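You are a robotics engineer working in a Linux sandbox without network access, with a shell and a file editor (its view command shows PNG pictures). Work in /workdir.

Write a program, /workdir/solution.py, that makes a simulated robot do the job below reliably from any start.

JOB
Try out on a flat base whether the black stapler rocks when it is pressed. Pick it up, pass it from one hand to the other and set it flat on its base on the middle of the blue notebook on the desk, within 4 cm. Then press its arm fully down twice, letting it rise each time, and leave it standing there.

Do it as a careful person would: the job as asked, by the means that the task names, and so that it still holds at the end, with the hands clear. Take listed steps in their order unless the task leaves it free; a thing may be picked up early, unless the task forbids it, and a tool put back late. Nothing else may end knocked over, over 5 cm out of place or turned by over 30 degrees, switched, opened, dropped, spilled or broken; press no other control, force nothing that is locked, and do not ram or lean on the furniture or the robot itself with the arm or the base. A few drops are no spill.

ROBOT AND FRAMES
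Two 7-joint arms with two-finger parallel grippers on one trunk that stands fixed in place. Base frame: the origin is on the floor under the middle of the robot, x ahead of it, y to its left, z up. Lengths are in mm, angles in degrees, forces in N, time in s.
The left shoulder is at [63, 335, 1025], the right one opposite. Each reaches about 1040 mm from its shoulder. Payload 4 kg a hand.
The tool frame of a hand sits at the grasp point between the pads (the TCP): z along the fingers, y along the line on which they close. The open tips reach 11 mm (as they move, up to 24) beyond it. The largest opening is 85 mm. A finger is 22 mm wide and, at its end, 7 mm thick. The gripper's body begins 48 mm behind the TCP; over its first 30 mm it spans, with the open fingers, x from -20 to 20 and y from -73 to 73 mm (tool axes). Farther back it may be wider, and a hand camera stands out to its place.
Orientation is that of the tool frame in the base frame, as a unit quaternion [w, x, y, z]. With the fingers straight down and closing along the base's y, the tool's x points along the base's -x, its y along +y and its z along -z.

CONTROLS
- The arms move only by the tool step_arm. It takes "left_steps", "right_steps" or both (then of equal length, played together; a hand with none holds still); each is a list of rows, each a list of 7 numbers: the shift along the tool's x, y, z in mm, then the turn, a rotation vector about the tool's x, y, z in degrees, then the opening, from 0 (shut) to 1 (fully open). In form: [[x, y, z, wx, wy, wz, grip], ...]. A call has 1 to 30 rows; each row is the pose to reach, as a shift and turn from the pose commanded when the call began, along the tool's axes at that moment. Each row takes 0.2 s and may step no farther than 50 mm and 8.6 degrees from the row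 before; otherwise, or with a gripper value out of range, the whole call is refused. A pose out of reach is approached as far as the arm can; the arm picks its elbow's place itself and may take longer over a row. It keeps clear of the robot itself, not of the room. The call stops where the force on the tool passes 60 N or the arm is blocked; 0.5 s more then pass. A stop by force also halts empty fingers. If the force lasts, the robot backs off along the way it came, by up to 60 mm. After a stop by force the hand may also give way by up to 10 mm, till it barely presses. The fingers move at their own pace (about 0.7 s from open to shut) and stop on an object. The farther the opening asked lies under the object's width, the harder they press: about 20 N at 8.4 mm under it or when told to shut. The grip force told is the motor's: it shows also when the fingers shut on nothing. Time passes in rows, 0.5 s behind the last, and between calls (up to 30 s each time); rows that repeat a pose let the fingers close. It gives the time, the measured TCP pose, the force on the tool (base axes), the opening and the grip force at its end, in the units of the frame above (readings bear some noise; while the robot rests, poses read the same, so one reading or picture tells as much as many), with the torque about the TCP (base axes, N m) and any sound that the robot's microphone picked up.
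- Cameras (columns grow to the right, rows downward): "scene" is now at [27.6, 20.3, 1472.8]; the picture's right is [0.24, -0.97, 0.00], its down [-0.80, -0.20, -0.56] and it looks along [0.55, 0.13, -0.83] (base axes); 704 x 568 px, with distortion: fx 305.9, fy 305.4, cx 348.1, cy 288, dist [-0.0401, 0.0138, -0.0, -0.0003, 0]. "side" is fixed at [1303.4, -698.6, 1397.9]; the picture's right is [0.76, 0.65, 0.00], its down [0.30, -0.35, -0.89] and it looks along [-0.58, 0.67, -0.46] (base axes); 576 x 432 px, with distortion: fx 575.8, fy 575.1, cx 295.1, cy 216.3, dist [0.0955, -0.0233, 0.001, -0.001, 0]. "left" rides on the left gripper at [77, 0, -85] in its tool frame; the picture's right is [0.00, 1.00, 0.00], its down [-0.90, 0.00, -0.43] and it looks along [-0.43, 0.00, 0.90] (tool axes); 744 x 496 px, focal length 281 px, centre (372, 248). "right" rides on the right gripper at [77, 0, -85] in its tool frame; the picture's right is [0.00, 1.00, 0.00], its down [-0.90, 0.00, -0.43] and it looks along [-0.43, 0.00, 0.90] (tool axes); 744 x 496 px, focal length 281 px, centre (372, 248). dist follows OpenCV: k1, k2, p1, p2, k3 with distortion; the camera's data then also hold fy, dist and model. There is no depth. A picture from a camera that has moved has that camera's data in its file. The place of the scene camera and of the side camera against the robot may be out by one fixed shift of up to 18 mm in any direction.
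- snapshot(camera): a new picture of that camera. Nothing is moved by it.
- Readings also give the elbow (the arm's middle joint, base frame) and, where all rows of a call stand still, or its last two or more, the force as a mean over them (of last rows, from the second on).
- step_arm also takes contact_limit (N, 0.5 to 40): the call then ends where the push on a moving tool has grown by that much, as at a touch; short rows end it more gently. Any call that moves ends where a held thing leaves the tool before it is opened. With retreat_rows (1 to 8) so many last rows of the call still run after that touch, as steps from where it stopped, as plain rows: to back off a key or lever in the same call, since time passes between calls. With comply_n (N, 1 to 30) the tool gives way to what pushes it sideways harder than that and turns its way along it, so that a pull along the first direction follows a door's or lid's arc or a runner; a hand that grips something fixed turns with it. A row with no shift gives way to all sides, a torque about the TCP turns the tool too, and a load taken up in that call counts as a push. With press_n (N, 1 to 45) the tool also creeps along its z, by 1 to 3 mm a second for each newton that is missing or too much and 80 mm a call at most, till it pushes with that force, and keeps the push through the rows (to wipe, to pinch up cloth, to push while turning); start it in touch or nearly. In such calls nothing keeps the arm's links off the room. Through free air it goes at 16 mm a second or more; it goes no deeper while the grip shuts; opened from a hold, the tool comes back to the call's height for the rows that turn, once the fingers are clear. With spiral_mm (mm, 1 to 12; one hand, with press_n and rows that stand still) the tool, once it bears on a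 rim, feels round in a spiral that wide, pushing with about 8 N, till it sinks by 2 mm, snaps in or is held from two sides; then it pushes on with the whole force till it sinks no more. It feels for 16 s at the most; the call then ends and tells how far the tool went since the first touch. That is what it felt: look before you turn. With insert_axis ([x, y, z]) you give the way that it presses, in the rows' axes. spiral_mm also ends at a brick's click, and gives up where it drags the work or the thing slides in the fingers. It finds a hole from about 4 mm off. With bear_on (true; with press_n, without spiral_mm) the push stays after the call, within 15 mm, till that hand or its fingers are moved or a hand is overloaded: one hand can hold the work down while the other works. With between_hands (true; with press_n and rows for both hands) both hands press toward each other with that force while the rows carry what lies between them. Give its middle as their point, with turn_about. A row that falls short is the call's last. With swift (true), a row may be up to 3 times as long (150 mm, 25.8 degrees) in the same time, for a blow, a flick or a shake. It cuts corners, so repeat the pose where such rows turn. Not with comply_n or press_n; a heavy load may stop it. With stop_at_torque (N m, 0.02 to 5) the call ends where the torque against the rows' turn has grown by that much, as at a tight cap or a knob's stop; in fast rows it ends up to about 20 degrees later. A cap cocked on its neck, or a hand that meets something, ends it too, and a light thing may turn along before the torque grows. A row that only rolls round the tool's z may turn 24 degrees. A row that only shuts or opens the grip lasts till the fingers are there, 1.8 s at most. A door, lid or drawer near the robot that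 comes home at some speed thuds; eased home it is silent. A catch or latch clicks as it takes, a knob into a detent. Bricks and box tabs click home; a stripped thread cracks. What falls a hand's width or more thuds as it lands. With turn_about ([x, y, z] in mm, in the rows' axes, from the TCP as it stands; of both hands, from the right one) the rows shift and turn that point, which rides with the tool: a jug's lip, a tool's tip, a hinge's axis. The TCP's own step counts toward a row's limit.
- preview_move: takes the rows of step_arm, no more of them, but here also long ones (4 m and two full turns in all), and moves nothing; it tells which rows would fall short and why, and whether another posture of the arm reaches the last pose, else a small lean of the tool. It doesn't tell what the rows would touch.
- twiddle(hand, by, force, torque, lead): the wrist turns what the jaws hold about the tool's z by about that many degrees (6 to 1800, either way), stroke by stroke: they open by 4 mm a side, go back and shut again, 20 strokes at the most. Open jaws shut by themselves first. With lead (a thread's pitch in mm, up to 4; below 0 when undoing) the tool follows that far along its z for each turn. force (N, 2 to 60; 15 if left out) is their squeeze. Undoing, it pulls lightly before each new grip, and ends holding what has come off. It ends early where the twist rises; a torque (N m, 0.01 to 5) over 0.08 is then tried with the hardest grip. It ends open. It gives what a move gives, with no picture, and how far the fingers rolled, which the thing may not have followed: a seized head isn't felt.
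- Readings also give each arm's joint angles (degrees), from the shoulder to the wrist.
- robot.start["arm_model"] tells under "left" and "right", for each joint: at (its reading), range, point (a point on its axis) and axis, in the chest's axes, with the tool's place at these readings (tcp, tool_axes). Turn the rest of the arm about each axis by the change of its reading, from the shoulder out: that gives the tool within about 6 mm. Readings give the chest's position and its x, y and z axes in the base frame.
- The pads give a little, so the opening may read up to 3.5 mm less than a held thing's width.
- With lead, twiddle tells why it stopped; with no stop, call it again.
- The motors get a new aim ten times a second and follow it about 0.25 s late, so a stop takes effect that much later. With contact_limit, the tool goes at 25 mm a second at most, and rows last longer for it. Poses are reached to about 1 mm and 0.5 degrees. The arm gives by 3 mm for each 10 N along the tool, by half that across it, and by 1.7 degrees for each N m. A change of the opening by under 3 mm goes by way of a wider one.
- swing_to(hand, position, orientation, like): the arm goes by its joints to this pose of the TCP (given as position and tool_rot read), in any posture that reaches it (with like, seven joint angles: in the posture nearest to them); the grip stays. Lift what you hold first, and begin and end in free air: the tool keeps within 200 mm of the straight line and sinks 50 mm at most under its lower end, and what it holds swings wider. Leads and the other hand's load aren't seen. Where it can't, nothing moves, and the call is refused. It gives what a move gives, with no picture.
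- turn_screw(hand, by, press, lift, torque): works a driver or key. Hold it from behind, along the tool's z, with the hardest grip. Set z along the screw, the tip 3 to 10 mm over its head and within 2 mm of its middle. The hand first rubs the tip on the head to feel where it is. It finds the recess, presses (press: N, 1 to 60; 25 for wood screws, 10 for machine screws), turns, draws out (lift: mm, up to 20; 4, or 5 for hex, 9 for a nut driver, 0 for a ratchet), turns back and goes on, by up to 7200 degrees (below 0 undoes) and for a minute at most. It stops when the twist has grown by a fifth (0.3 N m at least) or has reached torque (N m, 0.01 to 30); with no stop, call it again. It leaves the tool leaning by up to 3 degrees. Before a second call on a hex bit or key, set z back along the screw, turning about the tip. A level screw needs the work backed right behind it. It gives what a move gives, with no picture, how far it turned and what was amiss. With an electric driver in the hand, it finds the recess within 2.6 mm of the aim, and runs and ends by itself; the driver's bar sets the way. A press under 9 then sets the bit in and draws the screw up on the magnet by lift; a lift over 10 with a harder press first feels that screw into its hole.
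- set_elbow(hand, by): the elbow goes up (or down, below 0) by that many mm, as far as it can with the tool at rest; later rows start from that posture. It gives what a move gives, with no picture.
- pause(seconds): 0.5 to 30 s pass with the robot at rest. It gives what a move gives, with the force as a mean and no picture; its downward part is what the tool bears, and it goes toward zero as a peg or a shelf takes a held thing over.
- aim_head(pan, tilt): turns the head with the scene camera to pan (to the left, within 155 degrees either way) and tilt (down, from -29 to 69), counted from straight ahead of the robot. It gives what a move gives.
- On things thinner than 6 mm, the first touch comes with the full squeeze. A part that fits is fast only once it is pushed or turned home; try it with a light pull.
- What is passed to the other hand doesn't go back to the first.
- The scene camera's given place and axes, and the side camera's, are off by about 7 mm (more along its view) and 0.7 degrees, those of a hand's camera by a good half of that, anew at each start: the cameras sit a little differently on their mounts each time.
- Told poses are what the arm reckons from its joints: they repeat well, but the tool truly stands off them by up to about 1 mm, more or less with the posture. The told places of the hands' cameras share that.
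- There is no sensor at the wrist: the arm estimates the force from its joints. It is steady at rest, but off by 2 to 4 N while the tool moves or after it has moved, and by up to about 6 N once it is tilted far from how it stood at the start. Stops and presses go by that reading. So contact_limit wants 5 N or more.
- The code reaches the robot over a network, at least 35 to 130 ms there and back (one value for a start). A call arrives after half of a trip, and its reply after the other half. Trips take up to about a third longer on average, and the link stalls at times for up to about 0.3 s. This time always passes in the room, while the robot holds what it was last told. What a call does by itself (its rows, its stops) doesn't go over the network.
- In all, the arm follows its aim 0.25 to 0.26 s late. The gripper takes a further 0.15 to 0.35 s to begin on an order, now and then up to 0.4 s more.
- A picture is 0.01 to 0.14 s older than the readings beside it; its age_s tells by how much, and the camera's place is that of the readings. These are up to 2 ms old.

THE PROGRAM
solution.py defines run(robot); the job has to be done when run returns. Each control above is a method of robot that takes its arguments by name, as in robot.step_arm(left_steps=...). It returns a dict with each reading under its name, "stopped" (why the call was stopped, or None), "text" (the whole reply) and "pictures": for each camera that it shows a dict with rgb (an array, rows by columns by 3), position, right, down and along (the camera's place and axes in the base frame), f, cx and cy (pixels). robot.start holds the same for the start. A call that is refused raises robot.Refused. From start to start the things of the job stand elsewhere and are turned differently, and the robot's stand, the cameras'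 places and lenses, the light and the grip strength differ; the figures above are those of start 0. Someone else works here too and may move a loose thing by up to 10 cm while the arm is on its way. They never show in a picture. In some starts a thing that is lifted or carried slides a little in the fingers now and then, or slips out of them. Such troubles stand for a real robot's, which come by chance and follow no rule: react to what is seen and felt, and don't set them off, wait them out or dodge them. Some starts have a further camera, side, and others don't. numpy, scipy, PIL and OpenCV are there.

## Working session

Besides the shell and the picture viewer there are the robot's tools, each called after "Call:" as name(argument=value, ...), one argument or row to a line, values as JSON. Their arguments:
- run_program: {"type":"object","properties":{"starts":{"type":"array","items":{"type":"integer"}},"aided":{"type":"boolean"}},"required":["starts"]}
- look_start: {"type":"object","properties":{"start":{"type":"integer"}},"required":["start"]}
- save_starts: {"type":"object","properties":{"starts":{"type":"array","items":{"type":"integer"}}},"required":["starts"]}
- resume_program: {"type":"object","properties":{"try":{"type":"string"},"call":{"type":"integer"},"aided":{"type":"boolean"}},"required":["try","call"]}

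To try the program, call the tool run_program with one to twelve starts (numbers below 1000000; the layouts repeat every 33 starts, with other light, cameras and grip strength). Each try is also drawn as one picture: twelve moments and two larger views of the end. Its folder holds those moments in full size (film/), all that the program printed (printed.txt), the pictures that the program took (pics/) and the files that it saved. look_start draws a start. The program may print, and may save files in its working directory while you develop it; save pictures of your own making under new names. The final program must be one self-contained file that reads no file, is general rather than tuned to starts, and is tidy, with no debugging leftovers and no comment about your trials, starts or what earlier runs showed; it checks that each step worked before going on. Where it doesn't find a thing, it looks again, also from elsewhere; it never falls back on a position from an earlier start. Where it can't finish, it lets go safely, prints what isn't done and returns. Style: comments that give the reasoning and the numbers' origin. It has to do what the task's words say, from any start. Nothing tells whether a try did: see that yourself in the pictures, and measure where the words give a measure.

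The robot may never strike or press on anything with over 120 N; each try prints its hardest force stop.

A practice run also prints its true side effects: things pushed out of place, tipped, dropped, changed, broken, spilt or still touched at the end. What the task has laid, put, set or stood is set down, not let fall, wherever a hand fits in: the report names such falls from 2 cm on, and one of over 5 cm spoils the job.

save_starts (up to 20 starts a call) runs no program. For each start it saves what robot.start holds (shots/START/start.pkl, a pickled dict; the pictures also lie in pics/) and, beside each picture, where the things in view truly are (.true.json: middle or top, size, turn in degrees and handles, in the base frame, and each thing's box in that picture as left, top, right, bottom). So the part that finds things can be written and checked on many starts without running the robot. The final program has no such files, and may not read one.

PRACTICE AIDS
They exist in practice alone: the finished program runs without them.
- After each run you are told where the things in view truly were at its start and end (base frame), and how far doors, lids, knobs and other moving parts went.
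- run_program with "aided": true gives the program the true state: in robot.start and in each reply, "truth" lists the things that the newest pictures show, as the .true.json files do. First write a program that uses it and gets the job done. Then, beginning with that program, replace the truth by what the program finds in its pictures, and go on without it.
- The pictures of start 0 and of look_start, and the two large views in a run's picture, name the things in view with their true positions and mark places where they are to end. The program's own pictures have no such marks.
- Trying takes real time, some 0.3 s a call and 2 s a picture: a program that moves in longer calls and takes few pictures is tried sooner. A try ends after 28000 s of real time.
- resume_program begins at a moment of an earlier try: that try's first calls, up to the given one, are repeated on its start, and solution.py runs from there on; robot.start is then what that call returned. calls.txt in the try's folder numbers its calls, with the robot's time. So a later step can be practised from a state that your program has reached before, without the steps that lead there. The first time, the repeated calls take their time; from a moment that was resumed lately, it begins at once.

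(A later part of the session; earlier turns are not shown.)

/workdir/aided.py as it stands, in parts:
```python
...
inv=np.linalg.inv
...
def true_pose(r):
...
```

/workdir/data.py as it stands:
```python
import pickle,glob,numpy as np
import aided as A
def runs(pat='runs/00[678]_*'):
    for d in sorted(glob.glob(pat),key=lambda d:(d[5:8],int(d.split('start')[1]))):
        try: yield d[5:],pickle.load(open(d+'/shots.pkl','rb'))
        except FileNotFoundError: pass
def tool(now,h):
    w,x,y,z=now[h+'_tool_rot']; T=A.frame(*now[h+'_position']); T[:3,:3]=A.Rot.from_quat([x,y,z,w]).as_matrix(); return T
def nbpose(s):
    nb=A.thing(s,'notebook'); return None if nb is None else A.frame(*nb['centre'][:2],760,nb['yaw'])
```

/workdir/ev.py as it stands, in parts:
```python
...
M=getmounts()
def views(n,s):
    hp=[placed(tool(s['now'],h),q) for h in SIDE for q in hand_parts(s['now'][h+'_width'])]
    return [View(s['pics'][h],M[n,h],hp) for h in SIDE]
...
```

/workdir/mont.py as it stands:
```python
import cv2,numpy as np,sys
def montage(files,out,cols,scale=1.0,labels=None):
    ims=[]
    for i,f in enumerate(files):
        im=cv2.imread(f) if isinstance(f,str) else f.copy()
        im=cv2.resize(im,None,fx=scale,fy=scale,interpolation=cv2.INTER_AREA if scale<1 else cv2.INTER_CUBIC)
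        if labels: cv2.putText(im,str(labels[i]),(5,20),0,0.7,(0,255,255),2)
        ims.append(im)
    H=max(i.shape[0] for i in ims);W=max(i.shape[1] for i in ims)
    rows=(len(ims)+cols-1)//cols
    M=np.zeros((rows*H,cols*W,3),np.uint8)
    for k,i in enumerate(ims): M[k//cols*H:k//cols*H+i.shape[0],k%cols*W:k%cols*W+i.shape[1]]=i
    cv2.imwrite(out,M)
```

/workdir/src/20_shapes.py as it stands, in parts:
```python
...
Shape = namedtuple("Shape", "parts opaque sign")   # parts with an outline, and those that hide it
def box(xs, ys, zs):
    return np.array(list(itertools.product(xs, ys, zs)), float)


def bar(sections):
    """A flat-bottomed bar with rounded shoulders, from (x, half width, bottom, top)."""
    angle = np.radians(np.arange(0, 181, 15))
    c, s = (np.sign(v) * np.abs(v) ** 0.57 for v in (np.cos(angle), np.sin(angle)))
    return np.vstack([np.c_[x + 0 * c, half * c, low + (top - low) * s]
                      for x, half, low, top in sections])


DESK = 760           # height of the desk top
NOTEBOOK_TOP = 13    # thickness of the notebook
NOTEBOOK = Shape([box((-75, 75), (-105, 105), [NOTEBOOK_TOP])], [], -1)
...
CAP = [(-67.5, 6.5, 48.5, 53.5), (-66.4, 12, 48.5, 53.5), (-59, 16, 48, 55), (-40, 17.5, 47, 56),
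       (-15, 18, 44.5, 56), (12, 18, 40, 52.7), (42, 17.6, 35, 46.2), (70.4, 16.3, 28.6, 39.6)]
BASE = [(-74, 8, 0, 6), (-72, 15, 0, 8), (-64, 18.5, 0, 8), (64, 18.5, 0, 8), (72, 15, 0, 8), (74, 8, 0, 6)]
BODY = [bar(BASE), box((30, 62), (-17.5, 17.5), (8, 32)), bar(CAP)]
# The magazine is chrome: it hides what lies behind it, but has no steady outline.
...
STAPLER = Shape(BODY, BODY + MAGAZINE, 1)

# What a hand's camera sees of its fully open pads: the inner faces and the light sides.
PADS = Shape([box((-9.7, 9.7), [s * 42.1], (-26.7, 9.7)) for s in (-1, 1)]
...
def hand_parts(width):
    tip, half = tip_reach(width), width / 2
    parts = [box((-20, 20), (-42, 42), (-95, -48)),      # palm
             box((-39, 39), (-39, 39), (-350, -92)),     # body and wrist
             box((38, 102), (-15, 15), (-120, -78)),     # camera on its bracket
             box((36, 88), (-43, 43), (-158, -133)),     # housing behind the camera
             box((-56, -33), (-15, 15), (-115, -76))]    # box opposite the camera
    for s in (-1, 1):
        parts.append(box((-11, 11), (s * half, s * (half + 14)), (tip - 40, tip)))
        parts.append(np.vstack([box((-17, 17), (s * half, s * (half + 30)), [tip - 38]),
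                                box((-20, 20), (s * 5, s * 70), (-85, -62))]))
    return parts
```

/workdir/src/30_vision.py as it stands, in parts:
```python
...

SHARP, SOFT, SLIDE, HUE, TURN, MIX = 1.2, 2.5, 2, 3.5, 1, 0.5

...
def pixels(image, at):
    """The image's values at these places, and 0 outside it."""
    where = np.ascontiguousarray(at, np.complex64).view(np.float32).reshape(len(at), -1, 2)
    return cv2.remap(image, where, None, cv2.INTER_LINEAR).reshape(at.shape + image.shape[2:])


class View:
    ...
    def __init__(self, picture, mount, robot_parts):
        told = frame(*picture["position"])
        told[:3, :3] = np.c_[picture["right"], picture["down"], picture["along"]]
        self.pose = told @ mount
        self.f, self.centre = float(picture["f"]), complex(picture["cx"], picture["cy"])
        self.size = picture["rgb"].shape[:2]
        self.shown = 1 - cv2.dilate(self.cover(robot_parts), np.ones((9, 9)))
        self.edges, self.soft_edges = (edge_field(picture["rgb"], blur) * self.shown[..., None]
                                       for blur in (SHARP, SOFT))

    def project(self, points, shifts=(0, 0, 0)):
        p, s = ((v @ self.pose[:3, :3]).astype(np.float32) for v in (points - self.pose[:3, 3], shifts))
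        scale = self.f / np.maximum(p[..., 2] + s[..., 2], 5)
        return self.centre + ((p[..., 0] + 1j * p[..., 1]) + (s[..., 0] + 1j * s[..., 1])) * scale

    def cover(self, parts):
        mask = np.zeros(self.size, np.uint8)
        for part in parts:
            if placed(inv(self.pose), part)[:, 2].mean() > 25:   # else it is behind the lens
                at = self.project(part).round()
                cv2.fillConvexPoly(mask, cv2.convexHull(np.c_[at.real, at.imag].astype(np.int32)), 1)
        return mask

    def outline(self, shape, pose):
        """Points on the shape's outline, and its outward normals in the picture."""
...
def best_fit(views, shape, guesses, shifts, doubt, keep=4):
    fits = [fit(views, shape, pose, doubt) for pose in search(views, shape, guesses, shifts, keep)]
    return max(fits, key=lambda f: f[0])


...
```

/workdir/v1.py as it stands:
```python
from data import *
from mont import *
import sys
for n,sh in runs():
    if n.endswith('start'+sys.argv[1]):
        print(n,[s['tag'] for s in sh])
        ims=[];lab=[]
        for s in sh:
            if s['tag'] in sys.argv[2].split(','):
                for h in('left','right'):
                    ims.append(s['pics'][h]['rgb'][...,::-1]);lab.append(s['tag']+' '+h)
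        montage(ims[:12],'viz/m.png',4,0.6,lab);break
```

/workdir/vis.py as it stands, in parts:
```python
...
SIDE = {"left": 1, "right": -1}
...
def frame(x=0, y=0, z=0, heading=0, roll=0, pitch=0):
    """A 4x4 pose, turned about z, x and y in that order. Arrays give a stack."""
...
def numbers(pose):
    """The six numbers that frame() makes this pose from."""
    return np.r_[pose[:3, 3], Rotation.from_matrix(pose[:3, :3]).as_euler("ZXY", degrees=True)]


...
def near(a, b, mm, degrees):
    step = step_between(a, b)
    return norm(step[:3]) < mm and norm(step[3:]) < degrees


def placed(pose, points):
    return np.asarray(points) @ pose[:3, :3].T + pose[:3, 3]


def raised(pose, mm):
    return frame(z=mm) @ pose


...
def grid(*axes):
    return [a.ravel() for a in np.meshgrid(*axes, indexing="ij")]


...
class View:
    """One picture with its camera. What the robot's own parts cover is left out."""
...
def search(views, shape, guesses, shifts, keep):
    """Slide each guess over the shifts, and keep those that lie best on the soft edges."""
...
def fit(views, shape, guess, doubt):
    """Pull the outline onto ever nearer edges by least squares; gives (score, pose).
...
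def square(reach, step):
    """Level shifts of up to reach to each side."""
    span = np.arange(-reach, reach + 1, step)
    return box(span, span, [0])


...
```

View /workdir/viz/m.png

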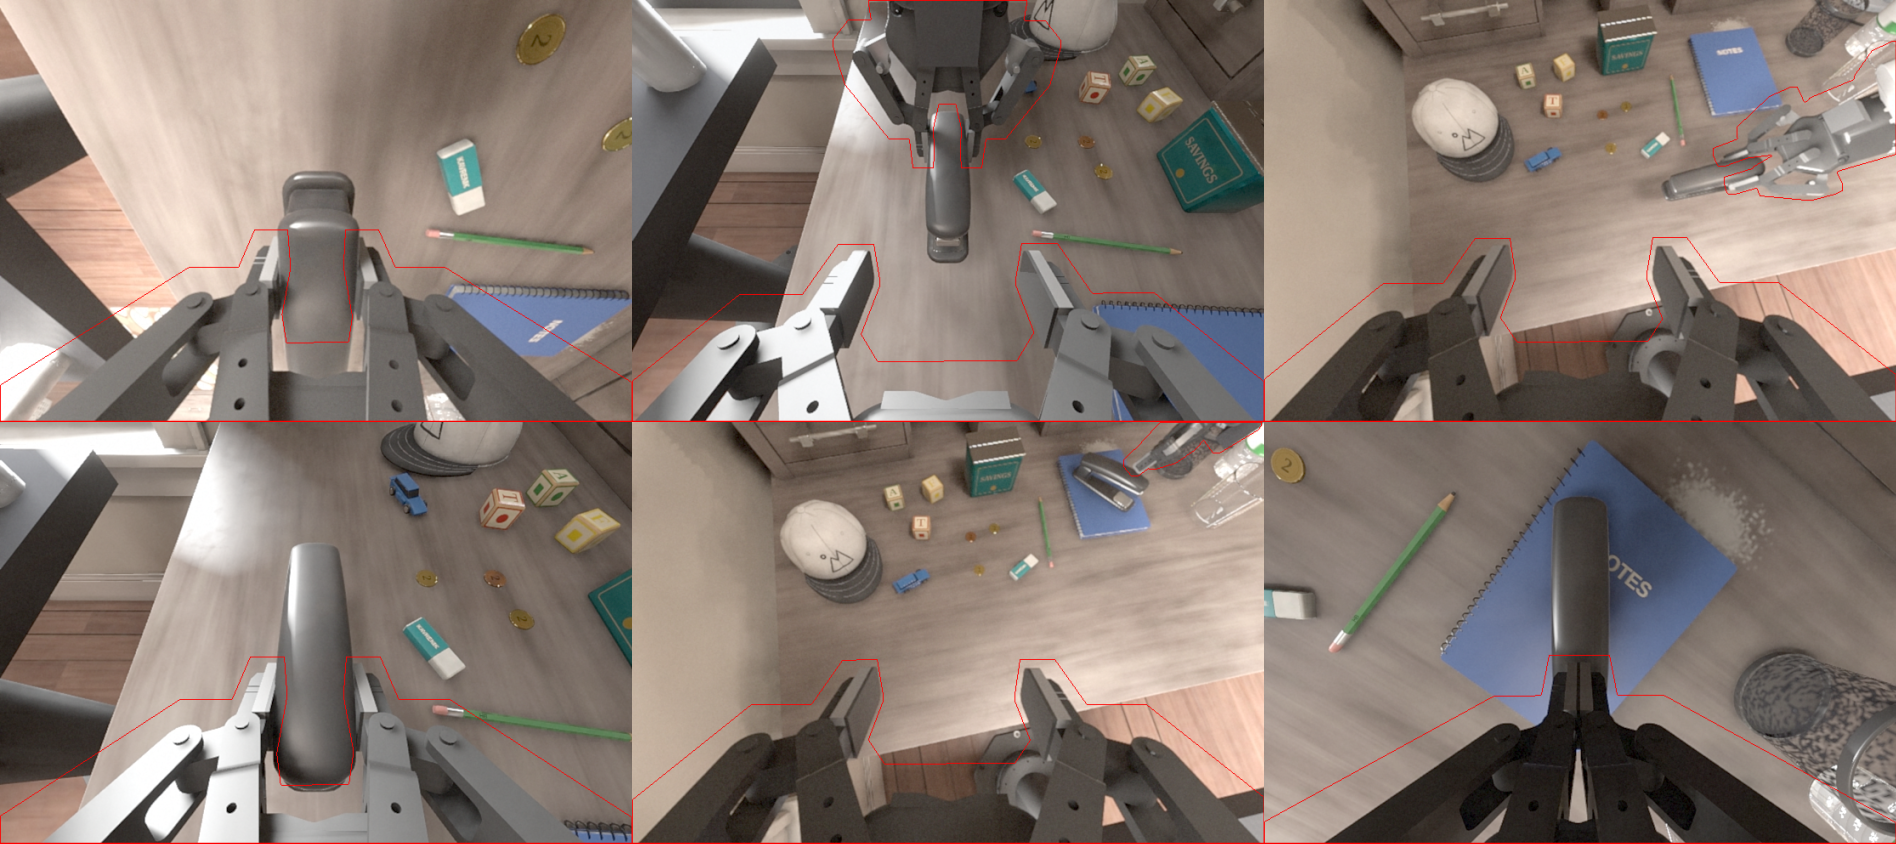

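```bash
cd /workdir && sed -i 's/(-95, -48))/(-95, -55))/; s/box((-17, 17), (s \* half, s \* (half + 30)), \[tip - 38\])/box((-13, 13), (s * (half + 3), s * (half + 27)), [tip - 42])/' src/20_shapes.py; cat src/[123]0_*.py > vis.py
cat > ev6.py <<'E'
from ev import *
R={}
for n,sh in runs():
    if n=='008_start20': continue
    for s in sh:
        if s['tag'] not in('survey','carry','over','placed','end'): continue
        N=nbpose(s); S=A.true_pose(s)
        hp=[placed(tool(s['now'],h),q) for h in SIDE for q in hand_parts(s['now'][h+'_width'])]+[placed(S,q) for q in STAPLER.opaque]*0
        V=[View(s['pics'][h],M[n,h],hp) for h in SIDE]
        x,y,hd=grid([550,750,950],np.arange(-400,401,200),np.arange(0,180,6))
        F=[fit(V,NOTEBOOK,g,(8,8,.5,8,.3,.3)) for g in search(V,NOTEBOOK,frame(x,y,DESK,hd),square(100,5),12)]
        b=max(F,key=lambda f:f[0])
        R.setdefault(s['tag'],[]).append((norm(b[1][:2,3]-N[:2,3]),b[0],max([f[0] for f in F if norm(f[1][:2,3]-N[:2,3])>20]+[0])))
for k,r in R.items(): r=np.sort(r,0); print(k,'err',r[[len(r)//2,-2,-1],0],'score',r[[0,1,len(r)//2],1].round(2).tolist(),'other',r[-2:,2].round(2).tolist())
E
export OMP_NUM_THREADS=1; (python ev4.py MIX=.5 TURN=.5; python ev4.py MIX=.5 TURN=.5 SOFT=2) > /tmp/a.txt & python ev6.py; wait; cat /tmp/a.txt | sed 's/  */ /g'
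```

```text
survey err [5.4 8.9 9.3] score [0.61, 0.62, 0.71] other [0.38, 0.41]
carry err [  4.4 110.3 572. ] score [0.22, 0.31, 0.56] other [0.52, 0.57]
over err [3.5 5.4 5.5] score [0.41, 0.41, 0.52] other [0.4, 0.4]
placed err [3.7 6.2 6.4] score [0.45, 0.5, 0.6] other [0.36, 0.37]
end err [4.1 7.5 9.2] score [0.51, 0.52, 0.62] other [0.38, 0.39]
flip 41 mean [0. 0. 0. 0. 0. 0.] std [0. 0. 0. 0. 0. 0.] max [0. 0. 0. 0. 0. 0.] score [1.14, 1.23, 1.26, 1.56] 008_start15 006_start0
hover 41 mean [0.2 0. 0.4 0.1 0. 0. ] std [1. 1.1 0.5 0.4 0.1 0.1] max [2.5 2.8 1.3 1. 0.3 0.2] score [0.41, 0.44, 0.44, 0.55] 007_start2 008_start16
at 41 mean [-0.1 0.2 0.5 0.1 0. 0. ] std [0.9 1.1 0.6 0.7 0.2 0.1] max [1.9 3.4 2. 2.9 0.6 0.3] score [0.38, 0.39, 0.39, 0.5] 007_start2 007_start12
lifted 26 mean [ 0.1 -0.1 1.1 0.1 0. 0.2] std [0.9 0.8 0.8 0.3 0.8 0.8] max [2.2 1.9 3. 0.8 2.1 2.4] score [0.39, 0.43, 0.43, 0.53] 008_start13 007_start12
offer 25 mean [ 0.2 0. 1.1 0.1 -0.1 0.4] std [0.7 0.6 0.9 0.4 0.5 0.6] max [1.9 1.4 2.8 0.9 0.9 1.7] score [0.5, 0.52, 0.53, 0.6] 008_start18 008_start19
passed 25 mean [ 0.4 -0.1 1.3 0.1 -0.1 0.4] std [1. 0.6 0.8 0.3 0.7 1.1] max [2.7 1.4 2.4 0.9 2.6 3.9] score [0.49, 0.5, 0.5, 0.56] 008_start17 008_start14
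carry 26 mean [-0. 0. 2. 0.1 -0. -0.3] std [1.2 0.7 0.9 0.3 0.8 1.3] max [2.8 1.7 3.9 1. 1.8 3.1] score [0.47, 0.48, 0.48, 0.55] 008_start13 008_start14
over 50 mean [ 0.2 -0. 1.8 0.2 0.1 0.1] std [0.8 0.7 1.2 0.3 0.7 1. ] max [2.7 1.5 4.6 0.8 1.8 2.3] score [0.46, 0.5, 0.51, 0.58] 008_start18 007_start11
placed 25 mean [ 0. 0.1 0.4 0.2 -0. -0. ] std [1.3 0.8 0.5 0.3 0.1 0.1] max [2.9 1.8 1. 0.9 0.4 0.4] score [0.52, 0.52, 0.54, 0.63] 007_start7 008_start14
ready 28 mean [-0.7 0.3 0.4 0.2 -0. -0. ] std [2.3 1.1 0.7 0.6 0.1 0.1] max [11.3 3.9 2.2 2.1 0.2 0.2] score [0.39, 0.45, 0.45, 0.57] 007_start7 007_start1
end 25 mean [-0. -0.1 -0.2 0.1 0. 0. ] std [3.1 1.7 0.5 0.3 0.1 0.1] max [8.5 4.2 1.2 0.7 0.1 0.4] score [0.53, 0.54, 0.58, 0.64] 008_start15 008_start14
flip 41 mean [0. 0. 0. 0. 0. 0.] std [0. 0. 0. 0. 0. 0.] max [0. 0. 0. 0. 0. 0.] score [1.11, 1.23, 1.26, 1.56] 008_start15 006_start0
hover 41 mean [0.2 0. 0.4 0.1 0. 0. ] std [1. 1.1 0.5 0.4 0.1 0.1] max [2.5 2.8 1.3 1. 0.3 0.2] score [0.41, 0.44, 0.44, 0.55] 007_start2 008_start16
at 41 mean [-0.1 0.2 0.5 0.1 0. 0. ] std [0.9 1.1 0.6 0.7 0.2 0.1] max [1.9 3.4 2. 2.9 0.6 0.3] score [0.38, 0.39, 0.4, 0.51] 007_start2 007_start12
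lifted 26 mean [ 0.1 -0.1 1.1 0.1 0. 0.2] std [0.9 0.8 0.8 0.3 0.8 0.8] max [2.2 1.9 3. 0.8 2.2 2.4] score [0.39, 0.43, 0.44, 0.53] 008_start13 007_start12
offer 25 mean [ 0.2 0. 1.1 0.1 -0.1 0.4] std [0.7 0.6 1. 0.4 0.5 0.6] max [1.7 1.4 3.1 0.9 1. 1.7] score [0.5, 0.52, 0.53, 0.6] 008_start18 008_start19
passed 25 mean [ 0.4 -0.1 1.3 0.1 -0.1 0.3] std [1. 0.6 0.8 0.4 0.7 1. ] max [2.6 1.4 2.4 0.9 2.6 3.3] score [0.49, 0.5, 0.5, 0.56] 008_start17 008_start14
carry 26 mean [-0.1 0. 2. 0.1 -0. -0.3] std [1.2 0.7 1. 0.4 0.8 1.1] max [2.8 1.7 3.8 1. 1.8 2.3] score [0.47, 0.48, 0.48, 0.55] 008_start13 007_start11
over 50 mean [ 0.2 -0. 1.8 0.2 0.1 0.1] std [0.9 0.7 1.2 0.3 0.7 1. ] max [2.7 1.5 4.6 0.8 1.8 2.3] score [0.46, 0.5, 0.51, 0.58] 008_start18 007_start11
placed 25 mean [ 0. 0.1 0.4 0.2 -0. -0. ] std [1.3 0.8 0.5 0.3 0.1 0.1] max [2.9 1.8 1. 0.9 0.4 0.4] score [0.52, 0.52, 0.55, 0.63] 007_start7 008_start14
ready 28 mean [-0.6 0.3 0.3 0.3 -0. -0. ] std [2.3 1.5 0.6 1. 0.1 0.1] max [11.3 4. 2.2 4.4 0.2 0.2] score [0.39, 0.41, 0.45, 0.57] 007_start7 007_start1
end 25 mean [-0. -0.1 -0.2 0.1 0. 0. ] std [3.1 1.7 0.5 0.3 0.1 0.1] max [8.5 4.1 1.2 0.7 0.1 0.4] score [0.53, 0.54, 0.58, 0.64] 008_start15 008_start14
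```

```bash
cd /workdir
python - <<'E'
import pickle,numpy as np
np.set_printoptions(suppress=True,linewidth=200)
for i in range(33):
    s=pickle.load(open(f'shots/{i}/start.pkl','rb'))
    print(i,*[np.round(s[k]).astype(int) for k in('left_position','left_elbow','right_position')],round(s['left_joint angles'][6]),round(s['right_joint angles'][6]))
print(s['arm_model']['left']['range'],[k for k in s])
E
```

```text
0 [482 394 999] [ 226  237 1400] [ 376  -15 1027] -147 134
1 [ 412  355 1107] [ 144  519 1391] [ 375  -32 1020] 150 135
2 [ 287  595 1076] [  80  365 1444] [ 504 -205 1044] -131 144
3 [ 436  147 1081] [ 188  337 1426] [ 513 -180 1004] 144 142
4 [ 435  150 1068] [ 188  339 1425] [ 430 -164 1079] 144 144
5 [ 527  339 1004] [ 255  492 1361] [ 525 -140 1010] 152 141
6 [ 454  299 1035] [ 192  463 1402] [ 506 -199 1040] 149 144
7 [ 488  239 1007] [ 226  387 1407] [ 513 -181 1003] 152 141
8 [ 476  261 1034] [ 248  474 1373] [ 508 -192 1046] 138 144
9 [ 448  104 1031] [ 224  313 1412] [ 468 -278 1014] 138 134
10 [ 406  216 1100] [ 197  452 1404] [ 508 -194 1044] 133 145
11 [527 341 999] [ 255  195 1373] [ 523 -147 1033] -151 143
12 [ 490  449 1026] [ 236  277 1404] [ 376  -17 1098] -145 136
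13 [ 418  192 1077] [ 146  343 1437] [ 501 -208 1037] 152 143
14 [ 533  303 1003] [ 255  432 1384] [ 483 -250 1030] 156 140
15 [528 339 998] [ 255  195 1372] [ 446 -111 1086] -151 143
16 [ 542  373 1002] [ 273  222 1371] [ 446 -112 1062] -150 139
17 [ 410  208 1101] [ 125  338 1440] [ 534 -101 1021] 157 142
18 [ 500  379 1072] [ 218  243 1405] [ 454  -74 1048] -153 141
19 [ 490  235 1058] [ 200  348 1421] [ 433 -155 1077] 160 143
20 [ 351  704 1044] [ 195  437 1409] [ 452  -85 1058] -119 141
21 [ 428  167 1086] [ 166  337 1432] [ 424 -179 1071] 148 145
22 [ 464  412 1041] [ 176  310 1429] [ 376  -19 1064] -159 135
23 [ 510  188 1042] [ 261  376 1391] [ 497 -221 1035] 144 140
24 [ 455  462 1050] [ 179  327 1428] [ 374  -39 1035] -153 135
25 [ 447  106 1077] [ 204  303 1419] [ 480 -256 1008] 142 139
26 [ 483  250 1053] [ 190  347 1425] [ 494 -226 1026] 163 140
27 [ 437  144 1066] [ 198  343 1422] [ 484 -246 1060] 142 145
28 [ 454  299 1029] [ 208  490 1385] [ 429 -164 1101] 143 143
29 [ 478  257 1011] [ 209  390 1414] [ 434 -152 1102] 155 145
30 [ 431  159 1054] [ 208  374 1416] [ 439 -137 1048] 137 141
31 [ 449  100 1062] [ 210  300 1417] [ 478 -260 1059] 141 139
32 [ 534  101 1021] [ 295  301 1373] [ 533 -339 1016] 141 -156
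[[-175.0, 175.0], [-126.0, 126.0], [-175.0, 175.0], [2.0, 145.0], [-175.0, 175.0], [-117.0, 117.0], [-175.0, 175.0]] ['stopped', 'text', 'time', 'left_position', 'left_tool_rot', 'left_ft_force', 'left_moment', 'left_width', 'left_gripper_force', 'left_joint angles', 'left_elbow', 'right_position', 'right_tool_rot', 'right_ft_force', 'right_moment', 'right_width', 'right_gripper_force', 'right_joint angles', 'right_elbow', 'chest position', 'chest axes', 'head pan, tilt', 'pictures', 'arm_model']
```

Call:
save_starts(
  starts=[53,47],
)

```text
shots/53: start.pkl, pics/000_scene.true.json, pics/000_right.true.json, pics/000_left.true.json, pics/000_side.true.json
shots/47: start.pkl, pics/000_scene.true.json, pics/000_right.true.json, pics/000_left.true.json, pics/000_side.true.json
```

```bash
cd /workdir && python - <<'E'
import pickle,numpy as np,json
np.set_printoptions(suppress=True,linewidth=200)
for i in (20,53,14,47):
    s=pickle.load(open(f'shots/{i}/start.pkl','rb'))
    t=json.load(open(f'shots/{i}/pics/000_scene.true.json'))
    t=t if isinstance(t,list) else t.get('things',t)
    print(i,*[np.round(s[k]).astype(int) for k in('left_position','left_elbow','right_position')],[(x['name'],x.get('centre'),x.get('yaw')) for x in t])
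E
python v1.py 8 over,placed,pressed; ls runs/007_start8 runs/007_start8/film
```

```text
20 [ 351  704 1044] [ 195  437 1409] [ 452  -85 1058] [('stapler', [847.0, 294.0, 776.0], -176.0), ('notebook', [719.0, -217.0, 766.0], -163.0), ('stapler arm', [846.0, 294.0, 801.0], None)]
53 [ 484  247 1007] [ 210  364 1417] [ 436 -146 1057] [('stapler', [847.0, 294.0, 776.0], -176.0), ('notebook', [719.0, -217.0, 766.0], -163.0), ('stapler arm', [846.0, 294.0, 801.0], None)]
14 [ 533  303 1003] [ 255  432 1384] [ 483 -250 1030] [('stapler', [727.0, 78.0, 776.0], 10.0), ('notebook', [724.0, -105.0, 766.0], 87.0), ('stapler arm', [728.0, 78.0, 801.0], None), ('rear wheel', [893.0, 260.0, 766.0], None), ('toy car', [900.0, 240.0, 773.0], -70.0)]
47 [ 436  146 1046] [ 204  348 1420] [ 510 -265 1017] [('stapler', [727.0, 78.0, 776.0], 10.0), ('notebook', [724.0, -105.0, 766.0], 87.0), ('stapler arm', [728.0, 78.0, 801.0], None)]
007_start8 ['start', 'survey', 'hover', 'at', 'lifted', 'offer', 'both', 'passed', 'carry', 'over', 'over', 'placed', 'ready', 'pressed', 'end']
runs/007_start8:
calls.txt
film
film.png
pics
printed.txt
shots.pkl
solution.py

runs/007_start8/film:
00_0s.png
01_7s.png
02_20s.png
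03_25s.png
04_31s.png
05_40s.png
06_54s.png
07_61s.png
08_67s.png
09_74s.png
10_87s.png
11_87s.png
```

```bash
cd /workdir && python - <<'E'
from mont import *
import glob
f=sorted(glob.glob('runs/007_start8/film/*'))
print(cv2.imread(f[0]).shape)
from data import *
for n,sh in runs('runs/007_start8'):
    ims=[f[7],f[8],f[9]]+[sh[k]['pics']['right']['rgb'][...,::-1] for k in (1,9,11)]
    for s in sh: print(s['tag'],A.numbers(tool(s['now'],'right')@A.DOWN).round())
    print([(t['name'],t.get('centre'),t.get('size')) for t in sh[1]['truth']])
montage(ims,'viz/m.png',3,.85)
E
```

```text
(400, 640, 3)
start [ 508. -192. 1046.  180.   -0.    0.]
survey [ 470. -260. 1100.   12.   -0.  -38.]
hover [ 470. -260. 1100.   12.   -0.  -38.]
at [ 470. -260. 1100.   12.   -0.  -38.]
lifted [ 470. -260. 1100.   12.   -0.  -38.]
offer [571. -85. 926.  90.  -0. -52.]
both [571. -15. 872.  90.  -0. -52.]
passed [570. -14. 871.  90.   0. -52.]
carry [570. -14. 871.  90.   0. -52.]
over [ 798. -179.  870.   35.   -0.  -52.]
over [ 797. -179.  840.   35.    0.  -52.]
placed [ 785. -188.  939.   35.   -0.  -52.]
ready [ 800. -176.  868.   35.    0.  -15.]
pressed [ 796. -180.  842.   35.   -0.  -15.]
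end [ 470. -259. 1101.   12.   -0.  -38.]
[('stapler', [545.0, 176.0, 776.0], [150.0, 38.0, 32.0]), ('notebook', [828.0, -157.0, 766.0], [155.0, 210.0, 13.0]), ('stapler arm', [546.0, 176.0, 801.0], None), ('toy car', [700.0, 290.0, 773.0], [72.0, 28.0, 18.0]), ('rear wheel', [693.0, 310.0, 766.0], None), ('front wheel', [707.0, 270.0, 766.0], None), ('tumbler', [730.0, -370.0, 806.0], [80.0, 78.0, 92.0]), ('coin', [700.0, 150.0, 761.0], [24.0, 24.0, 2.0]), ('lid', [830.0, -470.0, 970.0], [32.0, 32.0, 13.0]), ('eraser', [685.0, 60.0, 766.0], [62.0, 22.0, 12.0])]
```

View /workdir/viz/m.png

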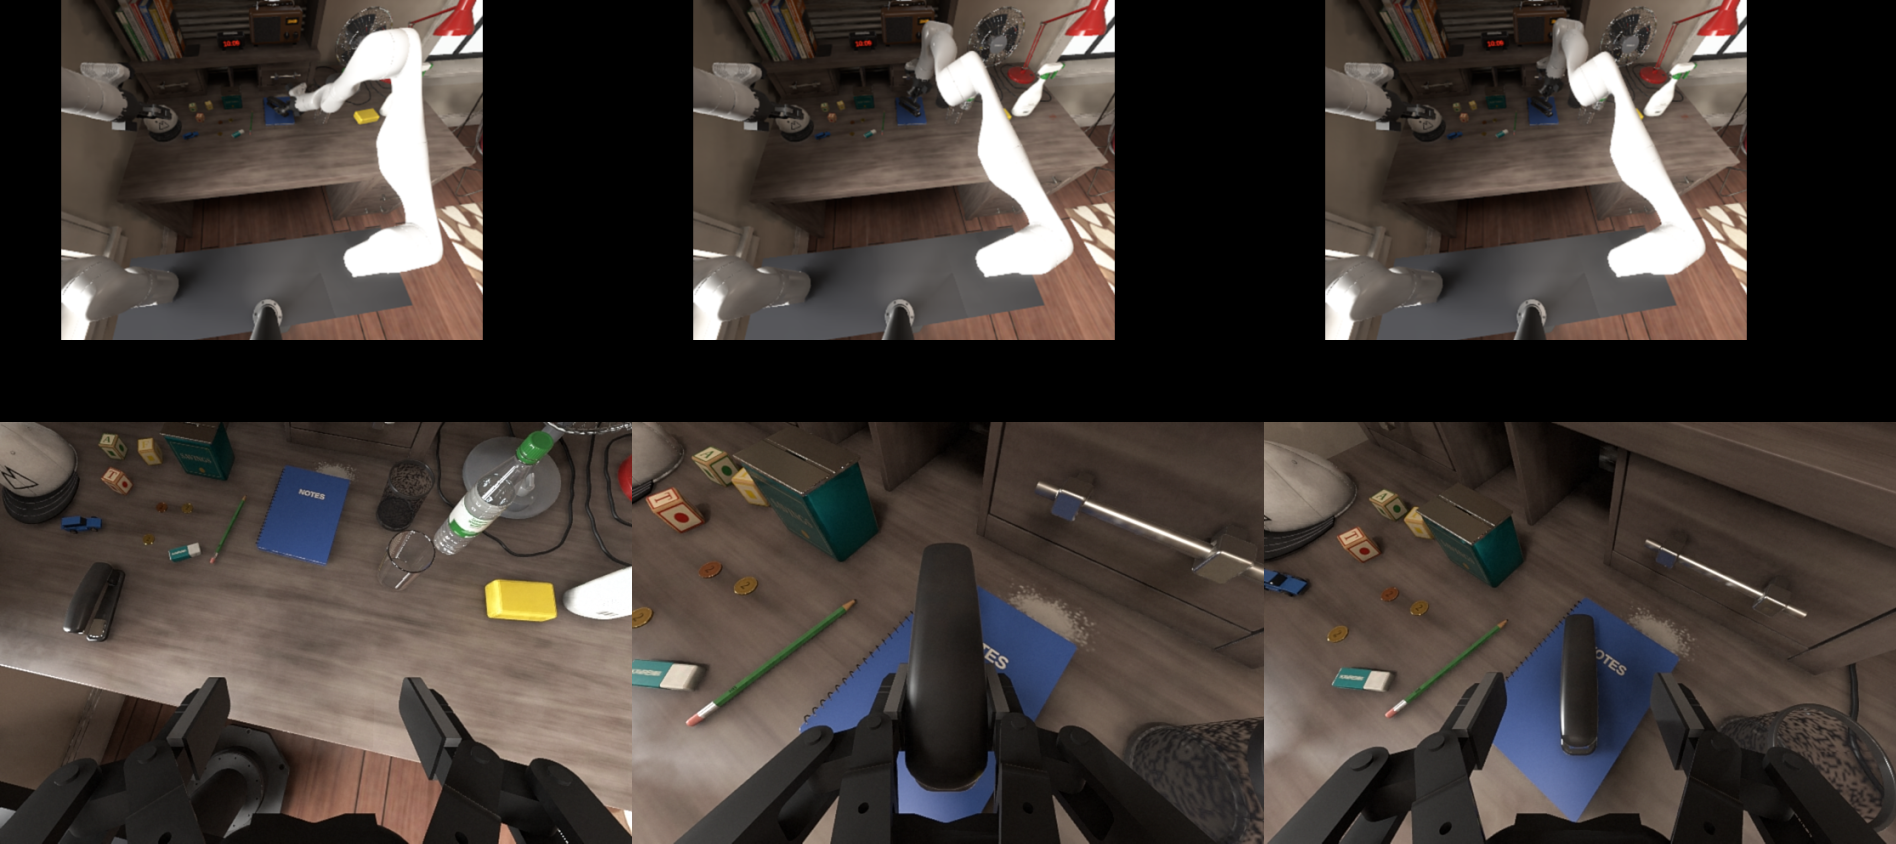

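```bash
cd /workdir && sed -i 's/MIX = 1.2, 2.5, 2, 3.5, 1, 0.5/MIX = 1.2, 2.5, 2, 3.5, 0.5, 0.5/' src/30_vision.py && python - <<'E'
s=open('src/20_shapes.py').read()
a=s.index("BODY = ["); b=s.index("# What a hand's camera")
s=s[:a]+'''HINGE = frame(58, 0, 24)


def stapler_shape(arm_turn):
    arm = HINGE @ frame(pitch=-arm_turn) @ inv(HINGE)
    parts = [bar(BASE), box((30, 62), (-17.5, 17.5), (8, 32)), placed(arm, bar(CAP))]
    # The magazine is chrome: it hides what lies behind it, but has no steady outline.
    magazine = np.vstack([box([-67], (-10, 10), (34, 46)), box([45], (-10, 10), (20, 32))])
    return Shape(parts, parts + [placed(arm, magazine)], 1)


STAPLER, PRESSED_STAPLER = stapler_shape(0), stapler_shape(9)   # its arm travels 9 degrees

'''+s[b:]
open('src/20_shapes.py','w').write(s)
E
cat > src/40_finding.py <<'E'


# ------------------------------------------------------------- finding things

FOUND = 0.42      # an outline scores 0.5 to 0.7 on its own thing, about 0.3 at best on others
FOLLOWED = 0.33   # enough where the stapler is expected: hands and their shadows cost some
FLAT = (8, 8, 1, 8, 0.5, 0.5)   # doubts for a thing that rests flat on a known surface,
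HELD = (4, 1, 4, 1, 1.5, 5)     # for one that can only slide and pivot between the pads,
FREE = (8, 8, 8, 8, 5, 5)       # and for one that may be anyhow


def all_over_desk(poses):
    """These poses in each of the 200 mm cells that cover what the arms reach."""
    cells = frame(*grid((550, 750, 950), range(-450, 551, 200), [DESK]))
    return (cells[:, None] @ poses).reshape(-1, 4, 4)


def blue_share(views, notebook):
    """How much of the cover's visible part has over 1.3 times as much blue as red."""
    cover = placed(raised(notebook, NOTEBOOK_TOP), square(60, 10))
    blue = []
    for view in views:
        at = view.project(cover)
        rgb = pixels(view.rgb, at)[pixels(view.shown, at) > 0]
        blue.extend(rgb[:, 2] > 1.3 * rgb[:, 0])
    return sum(blue) / (len(blue) + 1)


def find_notebook(views):
    guesses = all_over_desk(frame(heading=np.arange(0, 180, 6)))
    fits = [fit(views, NOTEBOOK, pose, FLAT) for pose in search(views, NOTEBOOK, guesses, square(100, 5), 12)]
    score, pose = max(fits, key=lambda f: f[0] * blue_share(views, f[1]))
    return pose if score > FOUND and blue_share(views, pose) > 0.4 else None


def find_stapler(views):
    """Search the whole desk for the stapler, standing or lying on either side."""
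    heading, roll = grid(range(0, 360, 10), (0, -90, 90))
    guesses = all_over_desk(frame(0, 0, 18.5 * (roll != 0), heading, roll))
    _, pose = best_fit(views, STAPLER, guesses, square(100, 5), FLAT, keep=24)
    score, pose = follow(views, pose, held=False)
    return pose if score > FOUND else None


def follow(views, expected, held):
    """Fit the stapler near where it is expected; gives (score, pose).

    A fit that may also tilt it, as on an edge or twisted in the fingers, has more ways
    to please the picture, so it has to be a tenth better to be believed.
    """
    cap = frame(z=45)   # the cap makes most of the outline, so the guesses turn about it

    def turned(*angles):
        return expected @ cap @ frame(0, 0, 0, *grid(*angles)) @ inv(cap)

    span, rolls = np.arange(-14, 15, 2), range(-24, 25, 8)
    if held:
        shifts = box(span, (-1, 0, 1), span) @ expected[:3, :3].T
        plain = best_fit(views, STAPLER, turned([0], [0], range(-21, 22, 3)), shifts, HELD)
        tilted = best_fit(views, STAPLER, turned([0], rolls, range(-20, 21, 5)), shifts, FREE)
    else:
        shifts = box(span, span, (-NOTEBOOK_TOP, 0, NOTEBOOK_TOP))
        shifts = shifts[expected[2, 3] + shifts[:, 2] > DESK - 5]
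        plain = best_fit(views, STAPLER, turned(range(-9, 10, 3), [0], [0]), shifts, FLAT)
        tilted = best_fit(views, STAPLER, turned((-4, 0, 4), rolls, (-8, -4, 0, 4, 8)),
                          box(span, span, (-5, 0, 5, 10)), FREE)
    return tilted if tilted[0] > 1.1 * plain[0] else plain
E
sed -i 's/self.size = picture\["rgb"\].shape\[:2\]/self.rgb = picture["rgb"]/; s/np.zeros(self.size, np.uint8)/np.zeros(self.rgb.shape[:2], np.uint8)/' src/30_vision.py
cat src/[1234]0_*.py > vis.py
cat > ev7.py <<'E'
from ev import *
import vis,sys
rng=np.random.default_rng(0); R={}
def rec(tag,S,B,sc): R.setdefault(tag,[]).append((n,np.r_[numbers(inv(S@frame(z=45))@B@frame(z=45)),sc]))
for n,sh in runs():
    if n=='008_start20': continue
    for i,s in enumerate(sh):
        S=A.true_pose(s); tag=s['tag']
        if S is None or tag not in sys.argv[1:]: continue
        V=views(n,s); held=[h for h in SIDE if 25<s['now'][h+'_width']<48]
        if tag in('survey','end'):
            B=find_stapler(V)
            if B is None: print('none',n,tag)
            else: rec(tag,S,B,1)
            continue
        g=S@frame(z=45)@frame(*rng.normal(0,[2,.3,1.5,.3,1,3] if held else [3,3,.5,1.5,0,0] if tag=='hover' else [1.5,1,.5,.5,0,0]))@frame(z=-45)
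        if tag in('pressed','ready'):
            a,b=fit(V,PRESSED_STAPLER,g,(2,2,1,1,3,3)),fit(V,STAPLER,g,(2,2,1,1,3,3))
            if tag=='ready': a,b=b,a
            rec(tag+'_arm',S,a[1],a[0]-b[0])
            if tag=='pressed': continue
        sc,B=follow(V,g,bool(held)); rec(tag,S,B,sc)
        if tag=='at':
            E=A.true_pose(sh[i-1])
            if not near(E,S,10,10): sc,B=follow(V,E,False); print(n,'moved',numbers(inv(E)@S),round(sc,2),numbers(inv(E)@B))
            else:
                for d in(-45,-30,30,45): sc,B=follow(V,S@frame(d),False); rec('slid',S@frame(d),B,-sc*near(B,S@frame(d),6,5))
for k,r in R.items():
    e=np.array([x[1] for x in r]); print(k,len(e),'mean',e[:,:6].mean(0),'std',e[:,:6].std(0),'max',abs(e[:,:6]).max(0),'score',np.sort(e[:,6])[[0,1,2,len(e)//2]].round(2).tolist(),r[e[:,6].argmin()][0],r[abs(e[:,4]).argmax()][0])
E
export OMP_NUM_THREADS=1; python ev7.py survey end at > /tmp/a.txt & python ev7.py hover lifted offer both carry over placed ready pressed | sed 's/  */ /g'; wait; cat /tmp/a.txt | sed 's/  */ /g'
```

```text
hover 41 mean [0.3 0. 0.4 0.1 0.1 0.1] std [1.1 1.1 0.6 0.4 0.6 0.3] max [2.6 2.8 2.6 1. 4. 2.1] score [0.44, 0.44, 0.47, 0.55] 008_start15 007_start2
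lifted 26 mean [-0. -0.1 1. 0.1 0.1 0.2] std [0.9 0.9 0.8 0.4 0.9 0.9] max [2.7 1.9 2.2 0.8 2.2 2.7] score [0.39, 0.41, 0.43, 0.54] 008_start13 008_start23
offer 25 mean [0.1 0.1 1. 0.1 0.1 0.3] std [0.7 0.7 0.9 0.4 0.6 0.7] max [1.7 1.4 2.9 0.9 1.7 1.5] score [0.49, 0.5, 0.52, 0.61] 008_start18 008_start18
both 25 mean [-0. 0. 1.4 0.1 -0. 0.3] std [1.6 0.5 0.9 0.4 0.7 1.3] max [7.1 1. 2.5 0.9 1.4 5.3] score [0.44, 0.49, 0.52, 0.55] 008_start18 007_start4
carry 26 mean [-0. 0.1 1.9 0.1 0.2 -0.2] std [1.3 0.7 0.9 0.3 0.8 1.3] max [2.7 1.3 3.5 0.8 2.5 3.2] score [0.47, 0.48, 0.52, 0.55] 008_start13 008_start24
over 50 mean [ 0.1 -0. 1.8 0.2 -0. -0. ] std [1.1 0.6 1.2 0.3 0.6 1.1] max [3.1 1.3 4.5 0.8 1.6 2.7] score [0.49, 0.5, 0.51, 0.58] 008_start18 007_start5
placed 25 mean [0.1 0.1 0.4 0.2 0.2 0.1] std [1.4 0.8 0.7 0.3 1. 0.6] max [2.9 1.8 3.2 0.9 4.5 2.9] score [0.51, 0.52, 0.57, 0.63] 008_start15 008_start24
ready_arm 28 mean [-0.3 0.2 0.4 0.1 -0.2 -0.2] std [1. 0.7 0.5 0.4 0.9 0.5] max [1.9 1.8 1.8 0.9 3.5 1.4] score [0.06, 0.06, 0.08, 0.13] 008_start14 006_start32
ready 28 mean [-0.1 0.2 0.4 0.5 -0. 0. ] std [1.9 1.6 1.5 1.2 0.3 0.4] max [7. 4.6 5.5 4.3 1.3 2. ] score [0.41, 0.42, 0.5, 0.59] 008_start15 008_start23
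pressed_arm 28 mean [-0.6 0. 0.8 0.1 -0.1 -0.2] std [1.2 0.8 0.7 0.5 0.6 1. ] max [3.7 1.6 2.1 1.7 1.3 3. ] score [-0.0, -0.0, 0.0, 0.07] 007_start12 008_start22
006_start0 moved [ 58.6 -64.5 0. -12. 0. 0. ] 0.08 [ -6.8 -26.3 6.6 -5.3 -12. 7.7]
006_start30 moved [-11.9 59. 0. 30. 0. 0. ] 0.09 [10.3 8.1 -6.7 -5.7 -8.3 -5.5]
007_start2 moved [-60.5 9.8 0. 2. 0. 0. ] 0.26 [-34.4 12.5 -1.6 2.5 4.4 12.1]
007_start9 moved [ 62.6 -50.1 0. -9. 0. 0. ] 0.1 [ -6.8 -10.3 2.4 -9. -2.6 -5.6]
007_start10 moved [-76.8 6.6 0. 1. 0. 0. ] 0.13 [-34.1 1.3 -7.5 1.8 -6.2 9.5]
007_start12 moved [ 42.2 -55.7 0. -13. 0. 0. ] 0.08 [ -9.8 -21.3 -5.8 -5.6 -8.8 -0. ]
008_start13 moved [-5.5 79. 0. 36. 0. 0. ] 0.06 [ 5.4 35.3 2.7 3.8 23.7 -4.5]
008_start15 moved [ -3.3 -56.2 0. -28. 0. 0. ] 0.15 [ 0.1 -38.3 0.1 9.3 -22.4 -1.9]
008_start17 moved [ 18.1 -61.4 0. -18.1 1.7 0.1] 0.07 [ 13.4 -32.1 5.7 4.1 -23.9 -7.2]
008_start22 moved [34.1 35. 0. 9. 0. 0. ] 0.24 [ 23.9 1.5 -16.4 9.3 1.1 -2.9]
survey 32 mean [ 0.3 -0.1 0.2 0.1 -0. 0.1] std [2.2 2.1 0.4 0.5 0.1 0.2] max [4.2 5.4 1.1 1.3 0.2 0.4] score [1.0, 1.0, 1.0, 1.0] 006_start0 008_start23
at 41 mean [-0.2 0.3 0.4 0.2 0. -0.1] std [1.5 1.6 1.4 0.6 1.7 1.8] max [6.8 7.9 7.3 1.9 7.8 9.5] score [0.39, 0.42, 0.43, 0.51] 008_start22 007_start9
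slid 124 mean [-1.4 -0.1 0.3 -0.1 1. -0.3] std [22.8 1.3 2.9 1.2 6.3 4.9] max [38.7 5.7 8.7 4.9 20.8 10.8] score [-0.0, -0.0, -0.0, -0.0] 006_start0 007_start2
end 25 mean [ 0.1 -0.4 0.3 0.1 0. 0.1] std [3.3 2.3 2.6 0.4 0.1 0.5] max [ 8.3 9. 12. 1.1 0.3 2.6] score [1.0, 1.0, 1.0, 1.0] 006_start0 007_start7
```

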